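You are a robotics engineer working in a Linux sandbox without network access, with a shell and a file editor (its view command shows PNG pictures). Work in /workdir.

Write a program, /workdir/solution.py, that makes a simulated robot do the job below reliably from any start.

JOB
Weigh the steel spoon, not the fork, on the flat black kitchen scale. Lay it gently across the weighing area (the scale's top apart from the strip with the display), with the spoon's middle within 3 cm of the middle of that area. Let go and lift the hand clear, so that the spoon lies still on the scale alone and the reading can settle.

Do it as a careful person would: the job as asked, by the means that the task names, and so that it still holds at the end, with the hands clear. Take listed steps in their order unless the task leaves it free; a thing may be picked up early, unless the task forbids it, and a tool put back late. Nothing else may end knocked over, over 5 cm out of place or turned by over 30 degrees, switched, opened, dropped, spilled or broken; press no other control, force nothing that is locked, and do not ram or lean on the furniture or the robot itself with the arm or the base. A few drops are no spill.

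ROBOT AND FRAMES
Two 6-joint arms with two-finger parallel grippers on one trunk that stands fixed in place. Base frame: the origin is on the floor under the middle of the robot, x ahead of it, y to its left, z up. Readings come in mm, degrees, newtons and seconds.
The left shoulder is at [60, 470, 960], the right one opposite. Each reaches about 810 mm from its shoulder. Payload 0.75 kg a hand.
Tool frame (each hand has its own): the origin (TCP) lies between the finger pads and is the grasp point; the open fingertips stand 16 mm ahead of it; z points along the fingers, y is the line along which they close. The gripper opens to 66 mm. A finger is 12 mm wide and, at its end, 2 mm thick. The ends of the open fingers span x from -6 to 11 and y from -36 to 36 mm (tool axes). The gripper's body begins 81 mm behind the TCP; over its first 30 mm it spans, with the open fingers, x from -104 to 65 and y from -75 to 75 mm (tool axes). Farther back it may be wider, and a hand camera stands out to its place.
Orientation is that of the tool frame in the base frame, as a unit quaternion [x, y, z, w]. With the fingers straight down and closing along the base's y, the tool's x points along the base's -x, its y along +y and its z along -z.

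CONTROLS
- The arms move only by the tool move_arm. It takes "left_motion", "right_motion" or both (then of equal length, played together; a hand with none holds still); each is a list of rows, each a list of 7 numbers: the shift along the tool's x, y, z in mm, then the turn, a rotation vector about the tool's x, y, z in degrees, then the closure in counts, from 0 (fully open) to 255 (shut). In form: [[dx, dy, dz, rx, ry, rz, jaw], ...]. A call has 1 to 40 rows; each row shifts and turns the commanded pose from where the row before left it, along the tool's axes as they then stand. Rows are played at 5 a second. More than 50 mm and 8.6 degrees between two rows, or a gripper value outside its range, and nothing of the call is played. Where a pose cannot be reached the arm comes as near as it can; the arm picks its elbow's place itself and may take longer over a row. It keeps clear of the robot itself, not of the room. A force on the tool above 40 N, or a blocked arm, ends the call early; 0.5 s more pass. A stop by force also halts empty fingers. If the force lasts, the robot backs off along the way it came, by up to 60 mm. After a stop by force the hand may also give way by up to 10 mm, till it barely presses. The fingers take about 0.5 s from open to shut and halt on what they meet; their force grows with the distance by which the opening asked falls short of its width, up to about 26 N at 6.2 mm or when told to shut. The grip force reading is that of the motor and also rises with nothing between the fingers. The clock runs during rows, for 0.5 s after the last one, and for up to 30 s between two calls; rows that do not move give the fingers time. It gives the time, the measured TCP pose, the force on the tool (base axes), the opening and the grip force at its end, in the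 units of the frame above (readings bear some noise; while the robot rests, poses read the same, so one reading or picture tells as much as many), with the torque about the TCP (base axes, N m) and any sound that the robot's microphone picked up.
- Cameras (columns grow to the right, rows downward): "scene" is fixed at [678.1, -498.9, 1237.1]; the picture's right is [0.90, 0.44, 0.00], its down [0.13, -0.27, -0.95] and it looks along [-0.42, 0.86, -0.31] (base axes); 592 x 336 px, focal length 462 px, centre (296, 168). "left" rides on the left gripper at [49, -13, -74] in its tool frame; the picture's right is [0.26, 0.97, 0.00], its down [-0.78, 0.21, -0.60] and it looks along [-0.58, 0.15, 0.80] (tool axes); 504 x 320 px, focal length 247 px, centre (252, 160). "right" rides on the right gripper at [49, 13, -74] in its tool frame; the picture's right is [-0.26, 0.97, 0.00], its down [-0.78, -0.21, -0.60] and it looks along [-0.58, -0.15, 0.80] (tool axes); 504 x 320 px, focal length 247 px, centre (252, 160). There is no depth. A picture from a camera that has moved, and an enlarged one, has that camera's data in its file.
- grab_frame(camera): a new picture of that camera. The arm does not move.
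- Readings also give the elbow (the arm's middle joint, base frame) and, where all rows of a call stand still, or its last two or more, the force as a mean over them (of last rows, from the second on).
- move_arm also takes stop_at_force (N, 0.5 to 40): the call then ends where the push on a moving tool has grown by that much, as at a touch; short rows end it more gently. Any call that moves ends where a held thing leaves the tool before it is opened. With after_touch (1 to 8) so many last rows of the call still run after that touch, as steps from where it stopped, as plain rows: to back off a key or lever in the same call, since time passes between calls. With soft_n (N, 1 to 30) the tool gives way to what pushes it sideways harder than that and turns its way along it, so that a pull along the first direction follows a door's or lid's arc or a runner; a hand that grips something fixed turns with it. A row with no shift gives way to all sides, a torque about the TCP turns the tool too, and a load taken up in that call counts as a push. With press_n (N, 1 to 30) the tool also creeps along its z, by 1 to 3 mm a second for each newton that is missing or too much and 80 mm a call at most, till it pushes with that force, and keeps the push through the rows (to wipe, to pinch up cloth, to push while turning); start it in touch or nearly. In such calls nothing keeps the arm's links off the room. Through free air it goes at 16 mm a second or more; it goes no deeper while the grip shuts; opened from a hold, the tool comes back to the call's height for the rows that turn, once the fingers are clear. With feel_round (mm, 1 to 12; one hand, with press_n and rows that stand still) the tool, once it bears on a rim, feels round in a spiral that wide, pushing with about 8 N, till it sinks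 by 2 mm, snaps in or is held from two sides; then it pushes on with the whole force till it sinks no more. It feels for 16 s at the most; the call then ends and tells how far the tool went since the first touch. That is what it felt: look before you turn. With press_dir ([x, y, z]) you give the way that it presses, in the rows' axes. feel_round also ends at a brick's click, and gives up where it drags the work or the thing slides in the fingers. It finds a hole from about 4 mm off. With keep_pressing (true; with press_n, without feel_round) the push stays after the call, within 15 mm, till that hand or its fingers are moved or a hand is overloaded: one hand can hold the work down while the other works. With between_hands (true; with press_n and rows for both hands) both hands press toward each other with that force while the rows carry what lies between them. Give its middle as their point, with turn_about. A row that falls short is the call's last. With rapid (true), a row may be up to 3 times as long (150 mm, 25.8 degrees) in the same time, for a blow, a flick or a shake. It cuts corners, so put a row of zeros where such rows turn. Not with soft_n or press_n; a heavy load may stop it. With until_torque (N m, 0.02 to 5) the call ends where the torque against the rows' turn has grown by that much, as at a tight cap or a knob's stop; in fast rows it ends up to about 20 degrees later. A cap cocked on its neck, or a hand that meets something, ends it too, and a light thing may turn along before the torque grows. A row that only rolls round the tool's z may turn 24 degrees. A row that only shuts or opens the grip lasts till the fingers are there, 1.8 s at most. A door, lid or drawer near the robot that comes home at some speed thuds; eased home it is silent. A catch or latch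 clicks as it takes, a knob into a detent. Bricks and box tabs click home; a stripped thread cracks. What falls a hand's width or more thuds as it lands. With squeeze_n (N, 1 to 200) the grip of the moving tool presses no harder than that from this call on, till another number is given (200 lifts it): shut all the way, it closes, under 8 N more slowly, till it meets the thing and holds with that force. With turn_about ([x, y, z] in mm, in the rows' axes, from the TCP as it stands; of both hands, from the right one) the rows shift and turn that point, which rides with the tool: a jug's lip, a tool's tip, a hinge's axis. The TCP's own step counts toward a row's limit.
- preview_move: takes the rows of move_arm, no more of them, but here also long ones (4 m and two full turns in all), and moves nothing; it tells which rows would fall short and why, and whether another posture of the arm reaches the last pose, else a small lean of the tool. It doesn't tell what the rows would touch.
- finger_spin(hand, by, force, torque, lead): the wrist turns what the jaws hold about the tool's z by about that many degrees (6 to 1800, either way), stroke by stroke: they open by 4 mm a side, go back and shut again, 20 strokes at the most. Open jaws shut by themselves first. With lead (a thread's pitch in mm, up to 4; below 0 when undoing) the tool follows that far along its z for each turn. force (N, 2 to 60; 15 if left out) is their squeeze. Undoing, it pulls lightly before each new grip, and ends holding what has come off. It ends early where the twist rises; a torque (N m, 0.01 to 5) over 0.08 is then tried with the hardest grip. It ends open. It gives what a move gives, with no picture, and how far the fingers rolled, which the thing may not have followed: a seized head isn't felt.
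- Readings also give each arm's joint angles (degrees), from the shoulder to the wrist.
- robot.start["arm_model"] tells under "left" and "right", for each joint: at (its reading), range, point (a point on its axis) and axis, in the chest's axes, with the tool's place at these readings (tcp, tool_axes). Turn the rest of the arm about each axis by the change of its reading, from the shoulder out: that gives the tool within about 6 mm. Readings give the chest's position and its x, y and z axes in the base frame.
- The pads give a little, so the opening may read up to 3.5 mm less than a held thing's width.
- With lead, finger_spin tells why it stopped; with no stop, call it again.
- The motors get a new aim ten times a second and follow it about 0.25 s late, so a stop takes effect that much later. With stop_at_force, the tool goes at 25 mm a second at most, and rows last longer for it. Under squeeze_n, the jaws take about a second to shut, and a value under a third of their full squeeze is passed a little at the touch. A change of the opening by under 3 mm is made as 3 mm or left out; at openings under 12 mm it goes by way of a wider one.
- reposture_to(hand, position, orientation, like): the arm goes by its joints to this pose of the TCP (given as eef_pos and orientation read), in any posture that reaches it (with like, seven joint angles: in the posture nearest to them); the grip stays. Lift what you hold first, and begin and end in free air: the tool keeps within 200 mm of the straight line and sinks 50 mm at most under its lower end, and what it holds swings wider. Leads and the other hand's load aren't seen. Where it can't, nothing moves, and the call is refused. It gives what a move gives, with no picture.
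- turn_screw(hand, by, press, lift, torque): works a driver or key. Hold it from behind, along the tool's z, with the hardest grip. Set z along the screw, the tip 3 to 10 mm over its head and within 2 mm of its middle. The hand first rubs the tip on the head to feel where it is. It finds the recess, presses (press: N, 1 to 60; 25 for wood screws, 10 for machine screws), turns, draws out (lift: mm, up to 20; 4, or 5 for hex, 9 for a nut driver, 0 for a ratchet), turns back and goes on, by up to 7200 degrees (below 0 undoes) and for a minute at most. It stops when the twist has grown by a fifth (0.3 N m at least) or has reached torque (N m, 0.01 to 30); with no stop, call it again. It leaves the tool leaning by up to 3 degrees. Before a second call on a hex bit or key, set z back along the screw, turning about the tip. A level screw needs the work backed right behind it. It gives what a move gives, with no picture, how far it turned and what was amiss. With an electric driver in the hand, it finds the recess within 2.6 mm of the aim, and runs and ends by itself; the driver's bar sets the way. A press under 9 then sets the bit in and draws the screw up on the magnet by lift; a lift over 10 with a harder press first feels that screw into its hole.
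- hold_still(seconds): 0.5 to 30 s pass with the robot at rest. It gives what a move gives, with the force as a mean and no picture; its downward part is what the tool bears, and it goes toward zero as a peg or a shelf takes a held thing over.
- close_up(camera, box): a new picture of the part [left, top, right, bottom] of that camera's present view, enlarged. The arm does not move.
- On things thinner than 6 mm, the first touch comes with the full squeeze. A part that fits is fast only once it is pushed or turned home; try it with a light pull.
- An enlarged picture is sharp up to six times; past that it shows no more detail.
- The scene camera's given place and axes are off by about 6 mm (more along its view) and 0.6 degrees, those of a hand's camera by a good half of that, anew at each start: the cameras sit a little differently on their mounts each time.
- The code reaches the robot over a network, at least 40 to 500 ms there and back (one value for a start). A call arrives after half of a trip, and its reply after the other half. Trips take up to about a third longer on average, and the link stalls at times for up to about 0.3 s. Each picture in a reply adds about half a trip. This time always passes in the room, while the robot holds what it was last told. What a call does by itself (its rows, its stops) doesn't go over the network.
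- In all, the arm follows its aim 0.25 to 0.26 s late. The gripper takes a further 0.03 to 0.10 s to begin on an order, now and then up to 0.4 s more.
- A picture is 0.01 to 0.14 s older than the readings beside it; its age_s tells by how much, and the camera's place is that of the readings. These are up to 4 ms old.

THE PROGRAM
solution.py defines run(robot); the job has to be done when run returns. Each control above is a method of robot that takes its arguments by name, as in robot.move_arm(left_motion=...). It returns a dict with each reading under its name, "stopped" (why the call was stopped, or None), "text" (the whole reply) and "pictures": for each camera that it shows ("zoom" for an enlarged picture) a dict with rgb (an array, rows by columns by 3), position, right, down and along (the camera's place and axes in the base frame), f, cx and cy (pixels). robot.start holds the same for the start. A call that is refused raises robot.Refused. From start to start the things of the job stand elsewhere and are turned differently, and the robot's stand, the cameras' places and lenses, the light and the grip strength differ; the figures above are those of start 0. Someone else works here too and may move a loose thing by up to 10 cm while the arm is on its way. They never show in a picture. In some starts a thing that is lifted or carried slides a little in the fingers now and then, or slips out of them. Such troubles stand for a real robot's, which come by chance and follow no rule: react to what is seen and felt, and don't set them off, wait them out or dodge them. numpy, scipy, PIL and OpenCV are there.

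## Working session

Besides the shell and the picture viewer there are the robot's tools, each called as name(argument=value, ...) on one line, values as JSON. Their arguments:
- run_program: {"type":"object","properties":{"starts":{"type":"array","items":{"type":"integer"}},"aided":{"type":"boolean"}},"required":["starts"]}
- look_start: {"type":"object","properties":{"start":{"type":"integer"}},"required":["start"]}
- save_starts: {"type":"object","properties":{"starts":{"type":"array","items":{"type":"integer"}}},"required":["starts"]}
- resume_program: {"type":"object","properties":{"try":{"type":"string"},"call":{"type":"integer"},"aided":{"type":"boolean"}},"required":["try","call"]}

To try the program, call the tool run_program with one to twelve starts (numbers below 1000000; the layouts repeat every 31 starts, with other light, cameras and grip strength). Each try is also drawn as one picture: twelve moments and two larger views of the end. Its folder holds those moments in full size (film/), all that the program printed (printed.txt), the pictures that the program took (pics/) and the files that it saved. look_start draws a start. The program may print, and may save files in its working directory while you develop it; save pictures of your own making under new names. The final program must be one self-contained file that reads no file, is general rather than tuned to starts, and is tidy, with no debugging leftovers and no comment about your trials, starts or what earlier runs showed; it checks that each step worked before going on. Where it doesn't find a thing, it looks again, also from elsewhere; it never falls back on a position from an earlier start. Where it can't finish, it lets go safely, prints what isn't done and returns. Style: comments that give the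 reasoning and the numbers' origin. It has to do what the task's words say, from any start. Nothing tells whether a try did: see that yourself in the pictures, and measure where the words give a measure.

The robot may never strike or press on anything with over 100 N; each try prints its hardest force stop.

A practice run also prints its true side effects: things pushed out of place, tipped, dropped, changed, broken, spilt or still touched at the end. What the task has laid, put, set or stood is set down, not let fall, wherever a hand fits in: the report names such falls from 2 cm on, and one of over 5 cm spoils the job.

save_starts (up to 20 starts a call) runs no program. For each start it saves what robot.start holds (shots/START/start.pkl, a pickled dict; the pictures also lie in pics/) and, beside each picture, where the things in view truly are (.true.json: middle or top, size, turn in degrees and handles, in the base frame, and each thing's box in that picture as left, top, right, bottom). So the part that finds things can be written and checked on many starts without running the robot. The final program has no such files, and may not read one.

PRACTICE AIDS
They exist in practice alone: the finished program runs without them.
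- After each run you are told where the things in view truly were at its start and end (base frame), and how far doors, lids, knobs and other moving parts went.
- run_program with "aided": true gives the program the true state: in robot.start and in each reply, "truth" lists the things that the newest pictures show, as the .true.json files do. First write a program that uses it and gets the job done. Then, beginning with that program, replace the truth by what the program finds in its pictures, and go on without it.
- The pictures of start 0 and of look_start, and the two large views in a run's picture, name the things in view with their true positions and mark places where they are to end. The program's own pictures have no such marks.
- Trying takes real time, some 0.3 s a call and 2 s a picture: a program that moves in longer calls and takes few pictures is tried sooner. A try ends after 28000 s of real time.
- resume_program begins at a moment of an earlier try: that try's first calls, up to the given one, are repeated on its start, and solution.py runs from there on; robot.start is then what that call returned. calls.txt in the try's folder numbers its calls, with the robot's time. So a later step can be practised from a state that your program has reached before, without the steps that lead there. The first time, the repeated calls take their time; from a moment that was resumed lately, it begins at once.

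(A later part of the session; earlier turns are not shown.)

run_program(starts=[1013,1015,1021,999,993,994,1020,1022,1004,1008,1012,1003])

```text
start 1013: the program ran to its end; ended at 327 s after 191 calls; force stops 0; side effects: none; picture: runs/019_start1013/film.png
truly, at the start (base frame, mm): dessert spoon middle [450.0, -110.0, 906.0], turned -90.0 degrees; kitchen scale pan top [538.0, 98.0, 918.0], turned -90.0 degrees; kitchen scale tare button middle [434.0, 43.0, 919.0], slid to -0.0 (shut 0.0, open 2.0); kitchen scale middle [520.0, 98.0, 909.0], turned -90.0 degrees; fork middle [610.0, -122.0, 906.0], turned -90.0 degrees
truly, at the end (base frame, mm): dessert spoon middle [542.0, 100.0, 924.0], turned 89.0 degrees; kitchen scale pan top [538.0, 98.0, 918.0], turned -90.0 degrees; kitchen scale middle [520.0, 98.0, 909.0], turned -90.0 degrees; kitchen scale tare button middle [434.0, 43.0, 919.0], slid to -0.0 (shut 0.0, open 2.0); fork middle [610.0, -122.0, 906.0], turned -90.0 degrees
truly, parts that move: kitchen scale tare button slides from 0 (shut) to 2 (open) mm: -0 at the start, -0 to -0 on the way, -0 at the end; caddy lid turns from 0 (shut) to 75 (open) degrees: -0 at the start, -0 to -0 on the way, -0 at the end; end cupboard door turns from 0 (shut) to 105 (open) degrees: 0 at the start, 0 to 0 on the way, 0 at the end
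Setback: the spoon is no longer where it was seen.
Setback: the left arm was stopped: stopped in row 9 (left hand): the held thing left the tool; the commanded pose is now the measured one.
Done: the spoon lies on the scale, 5 mm from the middle of the weighing area.

start 1015: the program ran to its end; ended at 149 s after 104 calls; force stops 0; side effects: none; picture: runs/019_start1015/film.png
truly, at the start (base frame, mm): dessert spoon middle [566.0, -81.0, 906.0], turned -90.0 degrees; kitchen scale pan top [538.0, 149.0, 918.0], turned -90.0 degrees; kitchen scale tare button middle [434.0, 94.0, 919.0], slid to -0.0 (shut 0.0, open 2.0); kitchen scale middle [520.0, 149.0, 909.0], turned -90.0 degrees; fork middle [610.0, -71.0, 906.0], turned -90.0 degrees
truly, at the end (base frame, mm): dessert spoon middle [540.0, 142.0, 924.0], turned -91.0 degrees; kitchen scale pan top [538.0, 149.0, 918.0], turned -90.0 degrees; kitchen scale middle [520.0, 149.0, 909.0], turned -90.0 degrees; kitchen scale tare button middle [434.0, 94.0, 919.0], slid to -0.0 (shut 0.0, open 2.0)
truly, parts that move: kitchen scale tare button slides from 0 (shut) to 2 (open) mm: -0 at the start, -0 to -0 on the way, -0 at the end; end cupboard door turns from 0 (shut) to 105 (open) degrees: 0 at the start, 0 to 0 on the way, 0 at the end; caddy lid turns from 0 (shut) to 75 (open) degrees: -0 at the start, -0 to -0 on the way, -0 at the end
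Done: the spoon lies on the scale, 9 mm from the middle of the weighing area.

start 1021: the program ran to its end; ended at 110 s after 71 calls; force stops 0; side effects: none; picture: runs/019_start1021/film.png
truly, at the start (base frame, mm): dessert spoon middle [448.0, -108.0, 906.0], turned -90.0 degrees; kitchen scale pan top [454.0, 230.0, 918.0], turned -90.0 degrees; kitchen scale tare button middle [350.0, 175.0, 919.0], slid to -0.0 (shut 0.0, open 2.0); kitchen scale middle [436.0, 230.0, 909.0], turned -90.0 degrees; fork middle [526.0, 10.0, 906.0], turned -90.0 degrees
truly, at the end (base frame, mm): dessert spoon middle [457.0, 224.0, 924.0], turned -94.0 degrees; kitchen scale pan top [454.0, 230.0, 918.0], turned -90.0 degrees; kitchen scale middle [436.0, 230.0, 909.0], turned -90.0 degrees; kitchen scale tare button middle [350.0, 175.0, 919.0], slid to -0.0 (shut 0.0, open 2.0); cleaning cloth middle [471.0, 765.0, 906.0], its own corners [[443.0, 892.0, 904.0], [408.0, 656.0, 904.0], [411.0, 655.0, 906.0], [445.0, 888.0, 906.0]], 56% lying open
truly, parts that move: kitchen scale tare button slides from 0 (shut) to 2 (open) mm: -0 at the start, -0 to -0 on the way, -0 at the end; caddy lid turns from 0 (shut) to 75 (open) degrees: -0 at the start, -0 to -0 on the way, -0 at the end
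Setback: the spoon is no longer under the hand.
Done: the spoon lies on the scale, 8 mm from the middle of the weighing area.

start 999: the program ran to its end; ended at 90 s after 59 calls; force stops 0; side effects: none; picture: runs/019_start999/film.png
truly, at the start (base frame, mm): dessert spoon middle [412.0, -97.0, 906.0], turned -90.0 degrees; kitchen scale pan top [488.0, 167.0, 918.0], turned -90.0 degrees; kitchen scale tare button middle [384.0, 112.0, 919.0], slid to -0.0 (shut 0.0, open 2.0); kitchen scale middle [470.0, 167.0, 909.0], turned -90.0 degrees; fork middle [560.0, -53.0, 906.0], turned -90.0 degrees
truly, at the end (base frame, mm): dessert spoon middle [490.0, 164.0, 924.0], turned -92.0 degrees; kitchen scale pan top [488.0, 167.0, 918.0], turned -90.0 degrees; kitchen scale middle [470.0, 167.0, 909.0], turned -90.0 degrees; kitchen scale tare button middle [384.0, 112.0, 919.0], slid to -0.0 (shut 0.0, open 2.0); cleaning cloth middle [471.0, 765.0, 906.0], its own corners [[443.0, 892.0, 904.0], [408.0, 656.0, 904.0], [411.0, 655.0, 906.0], [445.0, 888.0, 906.0]], 56% lying open
truly, parts that move: kitchen scale tare button slides from 0 (shut) to 2 (open) mm: -0 at the start, -0 to -0 on the way, -0 at the end; end cupboard door turns from 0 (shut) to 105 (open) degrees: 0 at the start, 0 to 0 on the way, 0 at the end
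Done: the spoon lies on the scale, 5 mm from the middle of the weighing area.

start 993: the program ran to its end; ended at 107 s after 59 calls; force stops 0; side effects: none; picture: runs/019_start993/film.png
truly, at the start (base frame, mm): dessert spoon middle [428.0, -44.0, 906.0], turned -90.0 degrees; kitchen scale pan top [488.0, 171.0, 918.0], turned -90.0 degrees; kitchen scale tare button middle [384.0, 116.0, 919.0], slid to -0.0 (shut 0.0, open 2.0); kitchen scale middle [470.0, 171.0, 909.0], turned -90.0 degrees; fork middle [560.0, -49.0, 906.0], turned -90.0 degrees
truly, at the end (base frame, mm): dessert spoon middle [493.0, 177.0, 924.0], turned -90.0 degrees; kitchen scale pan top [488.0, 171.0, 918.0], turned -90.0 degrees; kitchen scale middle [470.0, 171.0, 909.0], turned -90.0 degrees; kitchen scale tare button middle [384.0, 116.0, 919.0], slid to -0.0 (shut 0.0, open 2.0)
truly, parts that move: kitchen scale tare button slides from 0 (shut) to 2 (open) mm: -0 at the start, -0 to -0 on the way, -0 at the end; caddy lid turns from 0 (shut) to 75 (open) degrees: -0 at the start, -0 to -0 on the way, -0 at the end; end cupboard door turns from 0 (shut) to 105 (open) degrees: 0 at the start, 0 to 0 on the way, 0 at the end
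Done: the spoon lies on the scale, 8 mm from the middle of the weighing area.

start 994: the program ran to its end; ended at 84 s after 54 calls; force stops 0; side effects: none; picture: runs/019_start994/film.png
truly, at the start (base frame, mm): dessert spoon middle [432.0, -40.0, 906.0], turned -90.0 degrees; kitchen scale pan top [538.0, 160.0, 918.0], turned -90.0 degrees; kitchen scale tare button middle [434.0, 105.0, 919.0], slid to -0.0 (shut 0.0, open 2.0); kitchen scale middle [520.0, 160.0, 909.0], turned -90.0 degrees; fork middle [610.0, -60.0, 906.0], turned -90.0 degrees
truly, at the end (base frame, mm): dessert spoon middle [539.0, 164.0, 924.0], turned -90.0 degrees; kitchen scale pan top [537.0, 160.0, 918.0], turned -90.0 degrees; kitchen scale middle [519.0, 160.0, 909.0], turned -90.0 degrees; kitchen scale tare button middle [433.0, 105.0, 919.0], slid to -0.0 (shut 0.0, open 2.0)
truly, parts that move: kitchen scale tare button slides from 0 (shut) to 2 (open) mm: -0 at the start, -0 to -0 on the way, -0 at the end; end cupboard door turns from 0 (shut) to 105 (open) degrees: 0 at the start, 0 to 0 on the way, 0 at the end
Done: the spoon lies on the scale, 3 mm from the middle of the weighing area.

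start 1020: the program ran to its end; ended at 109 s after 60 calls; force stops 0; side effects: none; picture: runs/019_start1020/film.png
truly, at the start (base frame, mm): dessert spoon middle [422.0, -34.0, 906.0], turned -90.0 degrees; kitchen scale pan top [538.0, 275.0, 918.0], turned -90.0 degrees; kitchen scale tare button middle [434.0, 220.0, 919.0], slid to -0.0 (shut 0.0, open 2.0); kitchen scale middle [520.0, 275.0, 909.0], turned -90.0 degrees; fork middle [610.0, 55.0, 906.0], turned -90.0 degrees
truly, at the end (base frame, mm): dessert spoon middle [544.0, 273.0, 924.0], turned -92.0 degrees; kitchen scale pan top [537.0, 275.0, 918.0], turned -90.0 degrees; kitchen scale tare button middle [433.0, 220.0, 919.0], slid to -0.0 (shut 0.0, open 2.0); kitchen scale middle [519.0, 275.0, 909.0], turned -90.0 degrees
truly, parts that move: kitchen scale tare button slides from 0 (shut) to 2 (open) mm: -0 at the start, -0 to -0 on the way, -0 at the end; end cupboard door turns from 0 (shut) to 105 (open) degrees: 0 at the start, 0 to 0 on the way, 0 at the end
Done: the spoon lies on the scale, 8 mm from the middle of the weighing area.

start 1022: the program ran to its end; ended at 113 s after 70 calls; force stops 0; side effects: none; picture: runs/019_start1022/film.png
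truly, at the start (base frame, mm): dessert spoon middle [438.0, -58.0, 906.0], turned -90.0 degrees; kitchen scale pan top [538.0, 189.0, 918.0], turned -90.0 degrees; kitchen scale tare button middle [434.0, 134.0, 919.0], slid to -0.0 (shut 0.0, open 2.0); kitchen scale middle [520.0, 189.0, 909.0], turned -90.0 degrees; fork middle [610.0, -31.0, 906.0], turned -90.0 degrees
truly, at the end (base frame, mm): dessert spoon middle [546.0, 188.0, 924.0], turned -102.0 degrees; kitchen scale pan top [538.0, 189.0, 918.0], turned -90.0 degrees; kitchen scale tare button middle [434.0, 134.0, 919.0], slid to -0.0 (shut 0.0, open 2.0); kitchen scale middle [520.0, 189.0, 909.0], turned -90.0 degrees
truly, parts that move: kitchen scale tare button slides from 0 (shut) to 2 (open) mm: -0 at the start, -0 to -0 on the way, -0 at the end; caddy lid turns from 0 (shut) to 75 (open) degrees: -0 at the start, -0 to -0 on the way, -0 at the end
Setback: the spoon is no longer where it was seen.
Done: the spoon lies on the scale, 9 mm from the middle of the weighing area.

start 1004: the program ran to its end; ended at 113 s after 68 calls; force stops 0; side effects: none; picture: runs/019_start1004/film.png
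truly, at the start (base frame, mm): dessert spoon middle [421.0, 24.0, 906.0], turned -90.0 degrees; kitchen scale pan top [574.0, 330.0, 918.0], turned -90.0 degrees; kitchen scale tare button middle [470.0, 275.0, 919.0], slid to -0.0 (shut 0.0, open 2.0); kitchen scale middle [556.0, 330.0, 909.0], turned -90.0 degrees; fork middle [646.0, 110.0, 906.0], turned -90.0 degrees
truly, at the end (base frame, mm): dessert spoon middle [575.0, 335.0, 924.0], turned -89.0 degrees; kitchen scale pan top [574.0, 330.0, 918.0], turned -90.0 degrees; kitchen scale tare button middle [470.0, 275.0, 919.0], slid to -0.0 (shut 0.0, open 2.0); kitchen scale middle [556.0, 330.0, 909.0], turned -90.0 degrees
truly, parts that move: kitchen scale tare button slides from 0 (shut) to 2 (open) mm: -0 at the start, -0 to -0 on the way, -0 at the end; caddy lid turns from 0 (shut) to 75 (open) degrees: -0 at the start, -0 to -0 on the way, -0 at the end
Done: the spoon lies on the scale, 4 mm from the middle of the weighing area.

start 1008: the program ran to its end; ended at 108 s after 68 calls; force stops 0; side effects: none; picture: runs/019_start1008/film.png
truly, at the start (base frame, mm): dessert spoon middle [465.0, 22.0, 906.0], turned -90.0 degrees; kitchen scale pan top [572.0, 280.0, 918.0], turned -90.0 degrees; kitchen scale tare button middle [468.0, 225.0, 919.0], slid to -0.0 (shut 0.0, open 2.0); kitchen scale middle [554.0, 280.0, 909.0], turned -90.0 degrees; fork middle [644.0, 60.0, 906.0], turned -90.0 degrees
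truly, at the end (base frame, mm): dessert spoon middle [580.0, 283.0, 924.0], turned -90.0 degrees; kitchen scale pan top [572.0, 280.0, 918.0], turned -90.0 degrees; kitchen scale tare button middle [468.0, 225.0, 919.0], slid to -0.0 (shut 0.0, open 2.0); kitchen scale middle [554.0, 280.0, 909.0], turned -90.0 degrees
truly, parts that move: kitchen scale tare button slides from 0 (shut) to 2 (open) mm: -0 at the start, -0 to -0 on the way, -0 at the end; caddy lid turns from 0 (shut) to 75 (open) degrees: -0 at the start, -0 to -0 on the way, -0 at the end
Done: the spoon lies on the scale, 9 mm from the middle of the weighing area.

start 1012: the program ran to its end; ended at 96 s after 64 calls; force stops 0; side effects: none; picture: runs/019_start1012/film.png
truly, at the start (base frame, mm): dessert spoon middle [373.0, -67.0, 906.0], turned -90.0 degrees; kitchen scale pan top [488.0, 175.0, 918.0], turned -90.0 degrees; kitchen scale tare button middle [384.0, 120.0, 919.0], slid to -0.0 (shut 0.0, open 2.0); kitchen scale middle [470.0, 175.0, 909.0], turned -90.0 degrees; fork middle [560.0, -45.0, 906.0], turned -90.0 degrees
truly, at the end (base frame, mm): dessert spoon middle [488.0, 176.0, 924.0], turned -90.0 degrees; kitchen scale pan top [488.0, 175.0, 918.0], turned -90.0 degrees; kitchen scale middle [470.0, 175.0, 909.0], turned -90.0 degrees; kitchen scale tare button middle [384.0, 120.0, 919.0], slid to -0.0 (shut 0.0, open 2.0)
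truly, parts that move: kitchen scale tare button slides from 0 (shut) to 2 (open) mm: -0 at the start, -0 to -0 on the way, -0 at the end; caddy lid turns from 0 (shut) to 75 (open) degrees: -0 at the start, -0 to -0 on the way, -0 at the end
Done: the spoon lies on the scale, 0 mm from the middle of the weighing area.

start 1003: the program ran to its end; ended at 90 s after 57 calls; force stops 0; side effects: none; picture: runs/019_start1003/film.png
truly, at the start (base frame, mm): dessert spoon middle [342.0, 62.0, 906.0], turned -90.0 degrees; kitchen scale pan top [488.0, 312.0, 918.0], turned -90.0 degrees; kitchen scale tare button middle [384.0, 257.0, 919.0], slid to -0.0 (shut 0.0, open 2.0); kitchen scale middle [470.0, 312.0, 909.0], turned -90.0 degrees; fork middle [560.0, 92.0, 906.0], turned -90.0 degrees
truly, at the end (base frame, mm): dessert spoon middle [490.0, 319.0, 924.0], turned -90.0 degrees; kitchen scale pan top [488.0, 312.0, 918.0], turned -90.0 degrees; kitchen scale tare button middle [384.0, 257.0, 919.0], slid to -0.0 (shut 0.0, open 2.0); kitchen scale middle [470.0, 312.0, 909.0], turned -90.0 degrees
truly, parts that move: kitchen scale tare button slides from 0 (shut) to 2 (open) mm: -0 at the start, -0 to -0 on the way, -0 at the end; end cupboard door turns from 0 (shut) to 105 (open) degrees: 0 at the start, 0 to 0 on the way, 0 at the end
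Done: the spoon lies on the scale, 5 mm from the middle of the weighing area.
```

run_program(starts=[48211,730519,265,91877,402336,15550,866042,3178,559903,27764,648125,120987])

```text
start 48211: the program ran to its end; ended at 169 s after 103 calls; force stops 0; side effects: none; picture: runs/020_start48211/film.png
truly, at the start (base frame, mm): dessert spoon middle [349.0, 29.0, 906.0], turned -90.0 degrees; kitchen scale pan top [488.0, 340.0, 918.0], turned -90.0 degrees; kitchen scale tare button middle [384.0, 285.0, 919.0], slid to -0.0 (shut 0.0, open 2.0); kitchen scale middle [470.0, 340.0, 909.0], turned -90.0 degrees
truly, at the end (base frame, mm): dessert spoon middle [490.0, 339.0, 924.0], turned -91.0 degrees; kitchen scale pan top [488.0, 340.0, 918.0], turned -90.0 degrees; kitchen scale tare button middle [384.0, 285.0, 919.0], slid to -0.0 (shut 0.0, open 2.0); kitchen scale middle [470.0, 340.0, 909.0], turned -90.0 degrees; fork middle [560.0, 120.0, 906.0], turned -90.0 degrees; cleaning cloth middle [471.0, 765.0, 906.0], its own corners [[443.0, 892.0, 904.0], [408.0, 656.0, 904.0], [411.0, 655.0, 906.0], [445.0, 889.0, 906.0]], 56% lying open
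truly, parts that move: kitchen scale tare button slides from 0 (shut) to 2 (open) mm: -0 at the start, -0 to -0 on the way, -0 at the end; end cupboard door turns from 0 (shut) to 105 (open) degrees: 0 at the start, 0 to 0 on the way, 0 at the end; caddy lid turns from 0 (shut) to 75 (open) degrees: -0 at the start, -0 to -0 on the way, -0 at the end
Setback: the spoon is no longer where it was seen.
Setback: the left arm was stopped: stopped in row 8 (left hand): the held thing left the tool; the commanded pose is now the measured one.
Done: the spoon lies on the scale, 3 mm from the middle of the weighing area.

start 730519: the program ran to its end; ended at 107 s after 63 calls; force stops 0; side effects: none; picture: runs/020_start730519/film.png
truly, at the start (base frame, mm): dessert spoon middle [383.0, -2.0, 906.0], turned -90.0 degrees; kitchen scale pan top [533.0, 230.0, 918.0], turned -90.0 degrees; kitchen scale tare button middle [429.0, 175.0, 919.0], slid to -0.0 (shut 0.0, open 2.0); kitchen scale middle [515.0, 230.0, 909.0], turned -90.0 degrees; fork middle [605.0, 10.0, 906.0], turned -90.0 degrees
truly, at the end (base frame, mm): dessert spoon middle [537.0, 235.0, 924.0], turned -91.0 degrees; kitchen scale pan top [533.0, 230.0, 918.0], turned -90.0 degrees; kitchen scale tare button middle [429.0, 175.0, 919.0], slid to -0.0 (shut 0.0, open 2.0); kitchen scale middle [515.0, 230.0, 909.0], turned -90.0 degrees; cleaning cloth middle [471.0, 765.0, 906.0], its own corners [[443.0, 892.0, 904.0], [408.0, 656.0, 904.0], [411.0, 655.0, 906.0], [445.0, 888.0, 906.0]], 56% lying open
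truly, parts that move: kitchen scale tare button slides from 0 (shut) to 2 (open) mm: -0 at the start, -0 to -0 on the way, -0 at the end; caddy lid turns from 0 (shut) to 75 (open) degrees: -0 at the start, -0 to -0 on the way, -0 at the end
Done: the spoon lies on the scale, 6 mm from the middle of the weighing area.

start 265: the program ran to its end; ended at 135 s after 74 calls; force stops 0; side effects: none; picture: runs/020_start265/film.png
truly, at the start (base frame, mm): dessert spoon middle [471.0, 46.0, 906.0], turned -90.0 degrees; kitchen scale pan top [488.0, 389.0, 918.0], turned -90.0 degrees; kitchen scale tare button middle [384.0, 334.0, 919.0], slid to -0.0 (shut 0.0, open 2.0); kitchen scale middle [470.0, 389.0, 909.0], turned -90.0 degrees; fork middle [560.0, 169.0, 906.0], turned -90.0 degrees
truly, at the end (base frame, mm): dessert spoon middle [488.0, 385.0, 924.0], turned -91.0 degrees; kitchen scale pan top [488.0, 389.0, 918.0], turned -90.0 degrees; kitchen scale tare button middle [384.0, 334.0, 919.0], slid to -0.0 (shut 0.0, open 2.0); kitchen scale middle [470.0, 389.0, 909.0], turned -90.0 degrees; fork middle [560.0, 169.0, 906.0], turned -90.0 degrees
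truly, parts that move: kitchen scale tare button slides from 0 (shut) to 2 (open) mm: -0 at the start, -0 to -0 on the way, -0 at the end; caddy lid turns from 0 (shut) to 75 (open) degrees: -0 at the start, -0 to -0 on the way, -0 at the end; end cupboard door turns from 0 (shut) to 105 (open) degrees: 0 at the start, 0 to 0 on the way, 0 at the end
Setback: the spoon is no longer where it was seen.
Done: the spoon lies on the scale, 5 mm from the middle of the weighing area.

start 91877: the program ran to its end; ended at 121 s after 58 calls; force stops 0; side effects: none; picture: runs/020_start91877/film.png
truly, at the start (base frame, mm): dessert spoon middle [402.0, 5.0, 906.0], turned -90.0 degrees; kitchen scale pan top [435.0, 230.0, 918.0], turned -90.0 degrees; kitchen scale tare button middle [331.0, 175.0, 919.0], slid to -0.0 (shut 0.0, open 2.0); kitchen scale middle [417.0, 230.0, 909.0], turned -90.0 degrees; fork middle [507.0, 10.0, 906.0], turned -90.0 degrees
truly, at the end (base frame, mm): dessert spoon middle [437.0, 239.0, 924.0], turned -90.0 degrees; kitchen scale pan top [435.0, 230.0, 918.0], turned -90.0 degrees; kitchen scale middle [417.0, 230.0, 909.0], turned -90.0 degrees; kitchen scale tare button middle [331.0, 175.0, 919.0], slid to -0.0 (shut 0.0, open 2.0); cleaning cloth middle [471.0, 765.0, 906.0], its own corners [[443.0, 892.0, 904.0], [408.0, 656.0, 904.0], [411.0, 655.0, 906.0], [445.0, 888.0, 906.0]], 56% lying open
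truly, parts that move: kitchen scale tare button slides from 0 (shut) to 2 (open) mm: -0 at the start, -0 to -0 on the way, -0 at the end
Done: the spoon lies on the scale, 9 mm from the middle of the weighing area.

start 402336: the program ran to its end; ended at 131 s after 79 calls; force stops 0; side effects: none; picture: runs/020_start402336/film.png
truly, at the start (base frame, mm): dessert spoon middle [349.0, -52.0, 906.0], turned -90.0 degrees; kitchen scale pan top [434.0, 230.0, 918.0], turned -90.0 degrees; kitchen scale tare button middle [330.0, 175.0, 919.0], slid to -0.0 (shut 0.0, open 2.0); kitchen scale middle [416.0, 230.0, 909.0], turned -90.0 degrees; fork middle [506.0, 10.0, 906.0], turned -90.0 degrees
truly, at the end (base frame, mm): dessert spoon middle [441.0, 234.0, 924.0], turned -91.0 degrees; kitchen scale pan top [433.0, 230.0, 918.0], turned -90.0 degrees; kitchen scale middle [415.0, 230.0, 909.0], turned -90.0 degrees; kitchen scale tare button middle [329.0, 175.0, 919.0], slid to -0.0 (shut 0.0, open 2.0); cleaning cloth middle [471.0, 765.0, 906.0], its own corners [[443.0, 892.0, 904.0], [408.0, 656.0, 904.0], [411.0, 655.0, 906.0], [445.0, 888.0, 906.0]], 56% lying open
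truly, parts that move: kitchen scale tare button slides from 0 (shut) to 2 (open) mm: -0 at the start, -0 to -0 on the way, -0 at the end; end cupboard door turns from 0 (shut) to 105 (open) degrees: 0 at the start, 0 to 0 on the way, 0 at the end
Setback: the left arm was stopped: stopped in row 3 (left hand): the held thing left the tool; the commanded pose is now the measured one.
Done: the spoon lies on the scale, 8 mm from the middle of the weighing area.

start 15550: the program ran to its end; ended at 100 s after 66 calls; force stops 0; side effects: none; picture: runs/020_start15550/film.png
truly, at the start (base frame, mm): dessert spoon middle [453.0, -7.0, 906.0], turned -90.0 degrees; kitchen scale pan top [488.0, 282.0, 918.0], turned -90.0 degrees; kitchen scale tare button middle [384.0, 227.0, 919.0], slid to -0.0 (shut 0.0, open 2.0); kitchen scale middle [470.0, 282.0, 909.0], turned -90.0 degrees; fork middle [560.0, 62.0, 906.0], turned -90.0 degrees
truly, at the end (base frame, mm): dessert spoon middle [493.0, 281.0, 924.0], turned -91.0 degrees; kitchen scale pan top [487.0, 282.0, 918.0], turned -90.0 degrees; kitchen scale tare button middle [383.0, 227.0, 919.0], slid to -0.0 (shut 0.0, open 2.0); kitchen scale middle [469.0, 282.0, 909.0], turned -90.0 degrees
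truly, parts that move: kitchen scale tare button slides from 0 (shut) to 2 (open) mm: -0 at the start, -0 to -0 on the way, -0 at the end; end cupboard door turns from 0 (shut) to 105 (open) degrees: 0 at the start, 0 to 0 on the way, 0 at the end; caddy lid turns from 0 (shut) to 75 (open) degrees: -0 at the start, -0 to -0 on the way, -0 at the end
Done: the spoon lies on the scale, 7 mm from the middle of the weighing area.

start 866042: the program ran to its end; ended at 156 s after 98 calls; force stops 0; side effects: none; picture: runs/020_start866042/film.png
truly, at the start (base frame, mm): dessert spoon middle [383.0, 1.0, 906.0], turned -90.0 degrees; kitchen scale pan top [451.0, 280.0, 918.0], turned -90.0 degrees; kitchen scale tare button middle [347.0, 225.0, 919.0], slid to -0.0 (shut 0.0, open 2.0); kitchen scale middle [433.0, 280.0, 909.0], turned -90.0 degrees; fork middle [523.0, 60.0, 906.0], turned -90.0 degrees
truly, at the end (base frame, mm): dessert spoon middle [453.0, 272.0, 924.0], turned -94.0 degrees; kitchen scale pan top [451.0, 280.0, 918.0], turned -90.0 degrees; kitchen scale middle [433.0, 280.0, 909.0], turned -90.0 degrees; kitchen scale tare button middle [347.0, 225.0, 919.0], slid to -0.0 (shut 0.0, open 2.0)
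truly, parts that move: kitchen scale tare button slides from 0 (shut) to 2 (open) mm: -0 at the start, -0 to -0 on the way, -0 at the end; caddy lid turns from 0 (shut) to 75 (open) degrees: -0 at the start, -0 to -0 on the way, -0 at the end; end cupboard door turns from 0 (shut) to 105 (open) degrees: 0 at the start, 0 to 0 on the way, 0 at the end
Setback: the spoon is no longer where it was seen.
Setback: the left arm was stopped: stopped in row 5 (left hand): the held thing left the tool; the commanded pose is now the measured one.
Done: the spoon lies on the scale, 9 mm from the middle of the weighing area.

start 3178: the program ran to its end; ended at 108 s after 66 calls; force stops 0; side effects: none; picture: runs/020_start3178/film.png
truly, at the start (base frame, mm): dessert spoon middle [465.0, 22.0, 906.0], turned -90.0 degrees; kitchen scale pan top [572.0, 280.0, 918.0], turned -90.0 degrees; kitchen scale tare button middle [468.0, 225.0, 919.0], slid to -0.0 (shut 0.0, open 2.0); kitchen scale middle [554.0, 280.0, 909.0], turned -90.0 degrees; fork middle [644.0, 60.0, 906.0], turned -90.0 degrees
truly, at the end (base frame, mm): dessert spoon middle [572.0, 285.0, 924.0], turned -89.0 degrees; kitchen scale pan top [571.0, 280.0, 918.0], turned -90.0 degrees; kitchen scale tare button middle [467.0, 225.0, 919.0], slid to -0.0 (shut 0.0, open 2.0); kitchen scale middle [553.0, 280.0, 909.0], turned -90.0 degrees
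truly, parts that move: kitchen scale tare button slides from 0 (shut) to 2 (open) mm: -0 at the start, -0 to -0 on the way, -0 at the end; caddy lid turns from 0 (shut) to 75 (open) degrees: -0 at the start, -0 to -0 on the way, -0 at the end
Done: the spoon lies on the scale, 3 mm from the middle of the weighing area.

start 559903: the program ran to its end; ended at 125 s after 74 calls; force stops 0; side effects: none; picture: runs/020_start559903/film.png
truly, at the start (base frame, mm): dessert spoon middle [421.0, 24.0, 906.0], turned -90.0 degrees; kitchen scale pan top [574.0, 330.0, 918.0], turned -90.0 degrees; kitchen scale tare button middle [470.0, 275.0, 919.0], slid to -0.0 (shut 0.0, open 2.0); kitchen scale middle [556.0, 330.0, 909.0], turned -90.0 degrees; fork middle [646.0, 110.0, 906.0], turned -90.0 degrees
truly, at the end (base frame, mm): dessert spoon middle [576.0, 334.0, 924.0], turned -90.0 degrees; kitchen scale pan top [574.0, 330.0, 918.0], turned -90.0 degrees; kitchen scale tare button middle [470.0, 275.0, 919.0], slid to -0.0 (shut 0.0, open 2.0); kitchen scale middle [556.0, 330.0, 909.0], turned -90.0 degrees
truly, parts that move: kitchen scale tare button slides from 0 (shut) to 2 (open) mm: -0 at the start, -0 to -0 on the way, -0 at the end; caddy lid turns from 0 (shut) to 75 (open) degrees: -0 at the start, -0 to -0 on the way, -0 at the end
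Done: the spoon lies on the scale, 5 mm from the middle of the weighing area.

start 27764: the program ran to its end; ended at 105 s after 64 calls; force stops 0; side effects: none; picture: runs/020_start27764/film.png
truly, at the start (base frame, mm): dessert spoon middle [453.0, -7.0, 906.0], turned -90.0 degrees; kitchen scale pan top [488.0, 282.0, 918.0], turned -90.0 degrees; kitchen scale tare button middle [384.0, 227.0, 919.0], slid to -0.0 (shut 0.0, open 2.0); kitchen scale middle [470.0, 282.0, 909.0], turned -90.0 degrees; fork middle [560.0, 62.0, 906.0], turned -90.0 degrees
truly, at the end (base frame, mm): dessert spoon middle [491.0, 280.0, 924.0], turned -90.0 degrees; kitchen scale pan top [488.0, 282.0, 918.0], turned -90.0 degrees; kitchen scale tare button middle [384.0, 227.0, 919.0], slid to -0.0 (shut 0.0, open 2.0); kitchen scale middle [470.0, 282.0, 909.0], turned -90.0 degrees
truly, parts that move: kitchen scale tare button slides from 0 (shut) to 2 (open) mm: -0 at the start, -0 to -0 on the way, -0 at the end; caddy lid turns from 0 (shut) to 75 (open) degrees: -0 at the start, -0 to -0 on the way, -0 at the end
Done: the spoon lies on the scale, 4 mm from the middle of the weighing area.

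start 648125: the program ran to its end; ended at 119 s after 68 calls; force stops 0; side effects: none; picture: runs/020_start648125/film.png
truly, at the start (base frame, mm): dessert spoon middle [502.0, 66.0, 906.0], turned -90.0 degrees; kitchen scale pan top [488.0, 341.0, 918.0], turned -90.0 degrees; kitchen scale tare button middle [384.0, 286.0, 919.0], slid to -0.0 (shut 0.0, open 2.0); kitchen scale middle [470.0, 341.0, 909.0], turned -90.0 degrees; fork middle [560.0, 121.0, 906.0], turned -90.0 degrees
truly, at the end (base frame, mm): dessert spoon middle [488.0, 339.0, 924.0], turned -91.0 degrees; kitchen scale pan top [487.0, 341.0, 918.0], turned -90.0 degrees; kitchen scale tare button middle [383.0, 286.0, 919.0], slid to -0.0 (shut 0.0, open 2.0); kitchen scale middle [469.0, 341.0, 909.0], turned -90.0 degrees; fork middle [560.0, 121.0, 906.0], turned -90.0 degrees
truly, parts that move: kitchen scale tare button slides from 0 (shut) to 2 (open) mm: -0 at the start, -0 to -0 on the way, -0 at the end; caddy lid turns from 0 (shut) to 75 (open) degrees: -0 at the start, -0 to -0 on the way, -0 at the end
Done: the spoon lies on the scale, 3 mm from the middle of the weighing area.

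start 120987: the program ran to its end; ended at 80 s after 52 calls; force stops 0; side effects: none; picture: runs/020_start120987/film.png
truly, at the start (base frame, mm): dessert spoon middle [384.0, -23.0, 906.0], turned -90.0 degrees; kitchen scale pan top [488.0, 171.0, 918.0], turned -90.0 degrees; kitchen scale tare button middle [384.0, 116.0, 919.0], slid to -0.0 (shut 0.0, open 2.0); kitchen scale middle [470.0, 171.0, 909.0], turned -90.0 degrees; fork middle [560.0, -49.0, 906.0], turned -90.0 degrees
truly, at the end (base frame, mm): dessert spoon middle [494.0, 169.0, 924.0], turned -90.0 degrees; kitchen scale pan top [488.0, 171.0, 918.0], turned -90.0 degrees; kitchen scale middle [470.0, 171.0, 909.0], turned -90.0 degrees; kitchen scale tare button middle [384.0, 116.0, 919.0], slid to -0.0 (shut 0.0, open 2.0)
truly, parts that move: kitchen scale tare button slides from 0 (shut) to 2 (open) mm: -0 at the start, -0 to -0 on the way, -0 at the end
Done: the spoon lies on the scale, 9 mm from the middle of the weighing area.
```

View /workdir/runs/019_start1013/film.png

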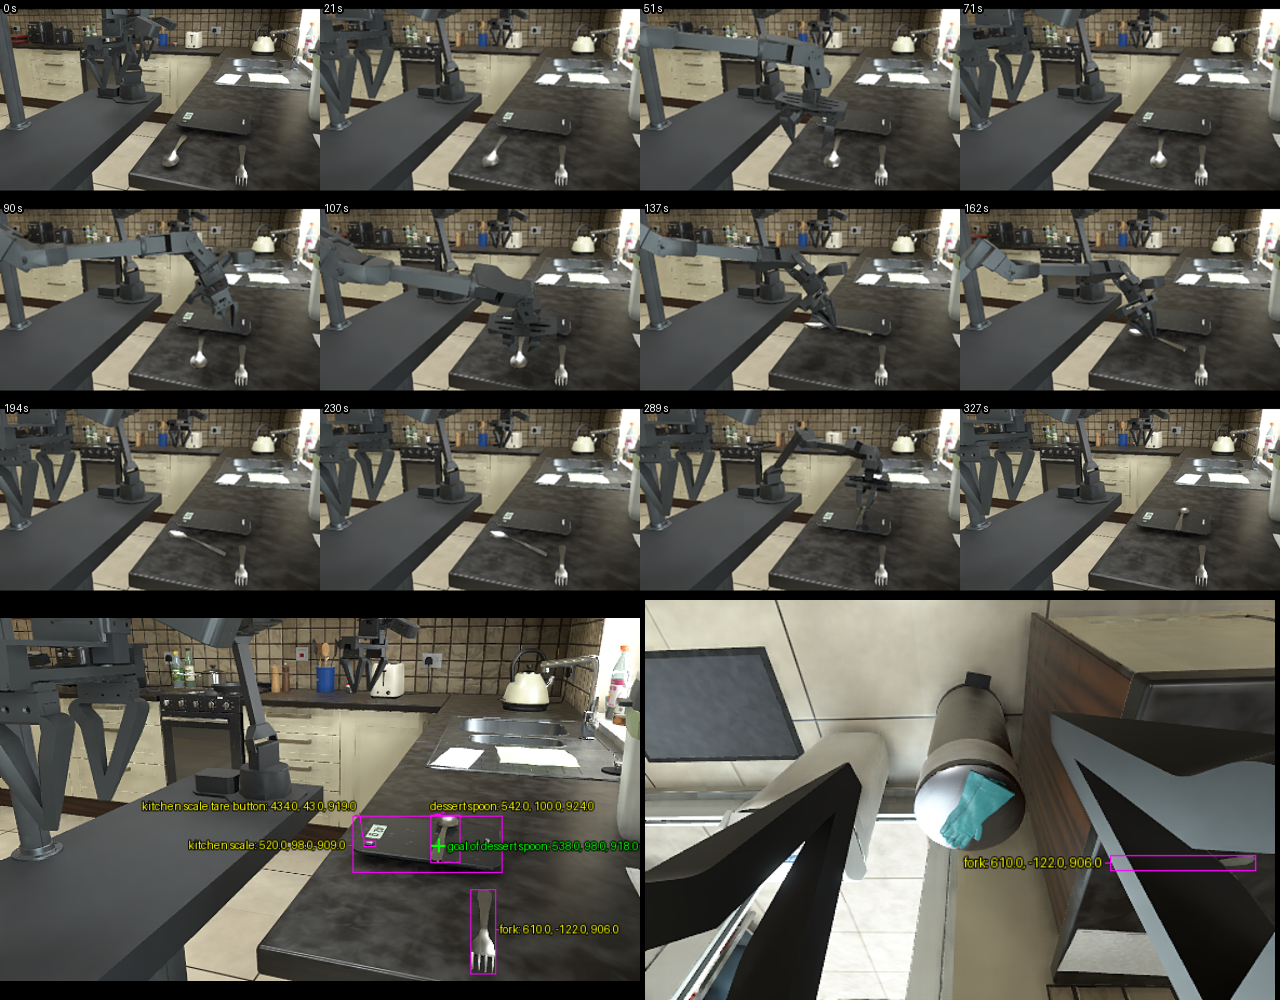

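```bash
cd /workdir; md5sum solution.py runs/019_start1013/solution.py runs/020_start265/solution.py; grep -c "left the tool" runs/019_*/printed.txt runs/020_*/printed.txt | grep -v ":0"; grep -c "no longer" runs/019_*/printed.txt runs/020_*/printed.txt | grep -v ":0"; grep -n "^import\|^from" solution.py
```

```text
b13a83b9bd0e475193afa823cd0d1d88  solution.py
b13a83b9bd0e475193afa823cd0d1d88  runs/019_start1013/solution.py
b13a83b9bd0e475193afa823cd0d1d88  runs/020_start265/solution.py
runs/019_start1013/printed.txt:1
runs/020_start402336/printed.txt:1
runs/020_start48211/printed.txt:1
runs/020_start866042/printed.txt:1
runs/019_start1013/printed.txt:1
runs/019_start1021/printed.txt:1
runs/019_start1022/printed.txt:1
runs/020_start265/printed.txt:1
runs/020_start48211/printed.txt:1
runs/020_start866042/printed.txt:1
10:from dataclasses import dataclass
12:import cv2
13:import numpy as np
14:from scipy.spatial.transform import Rotation
```

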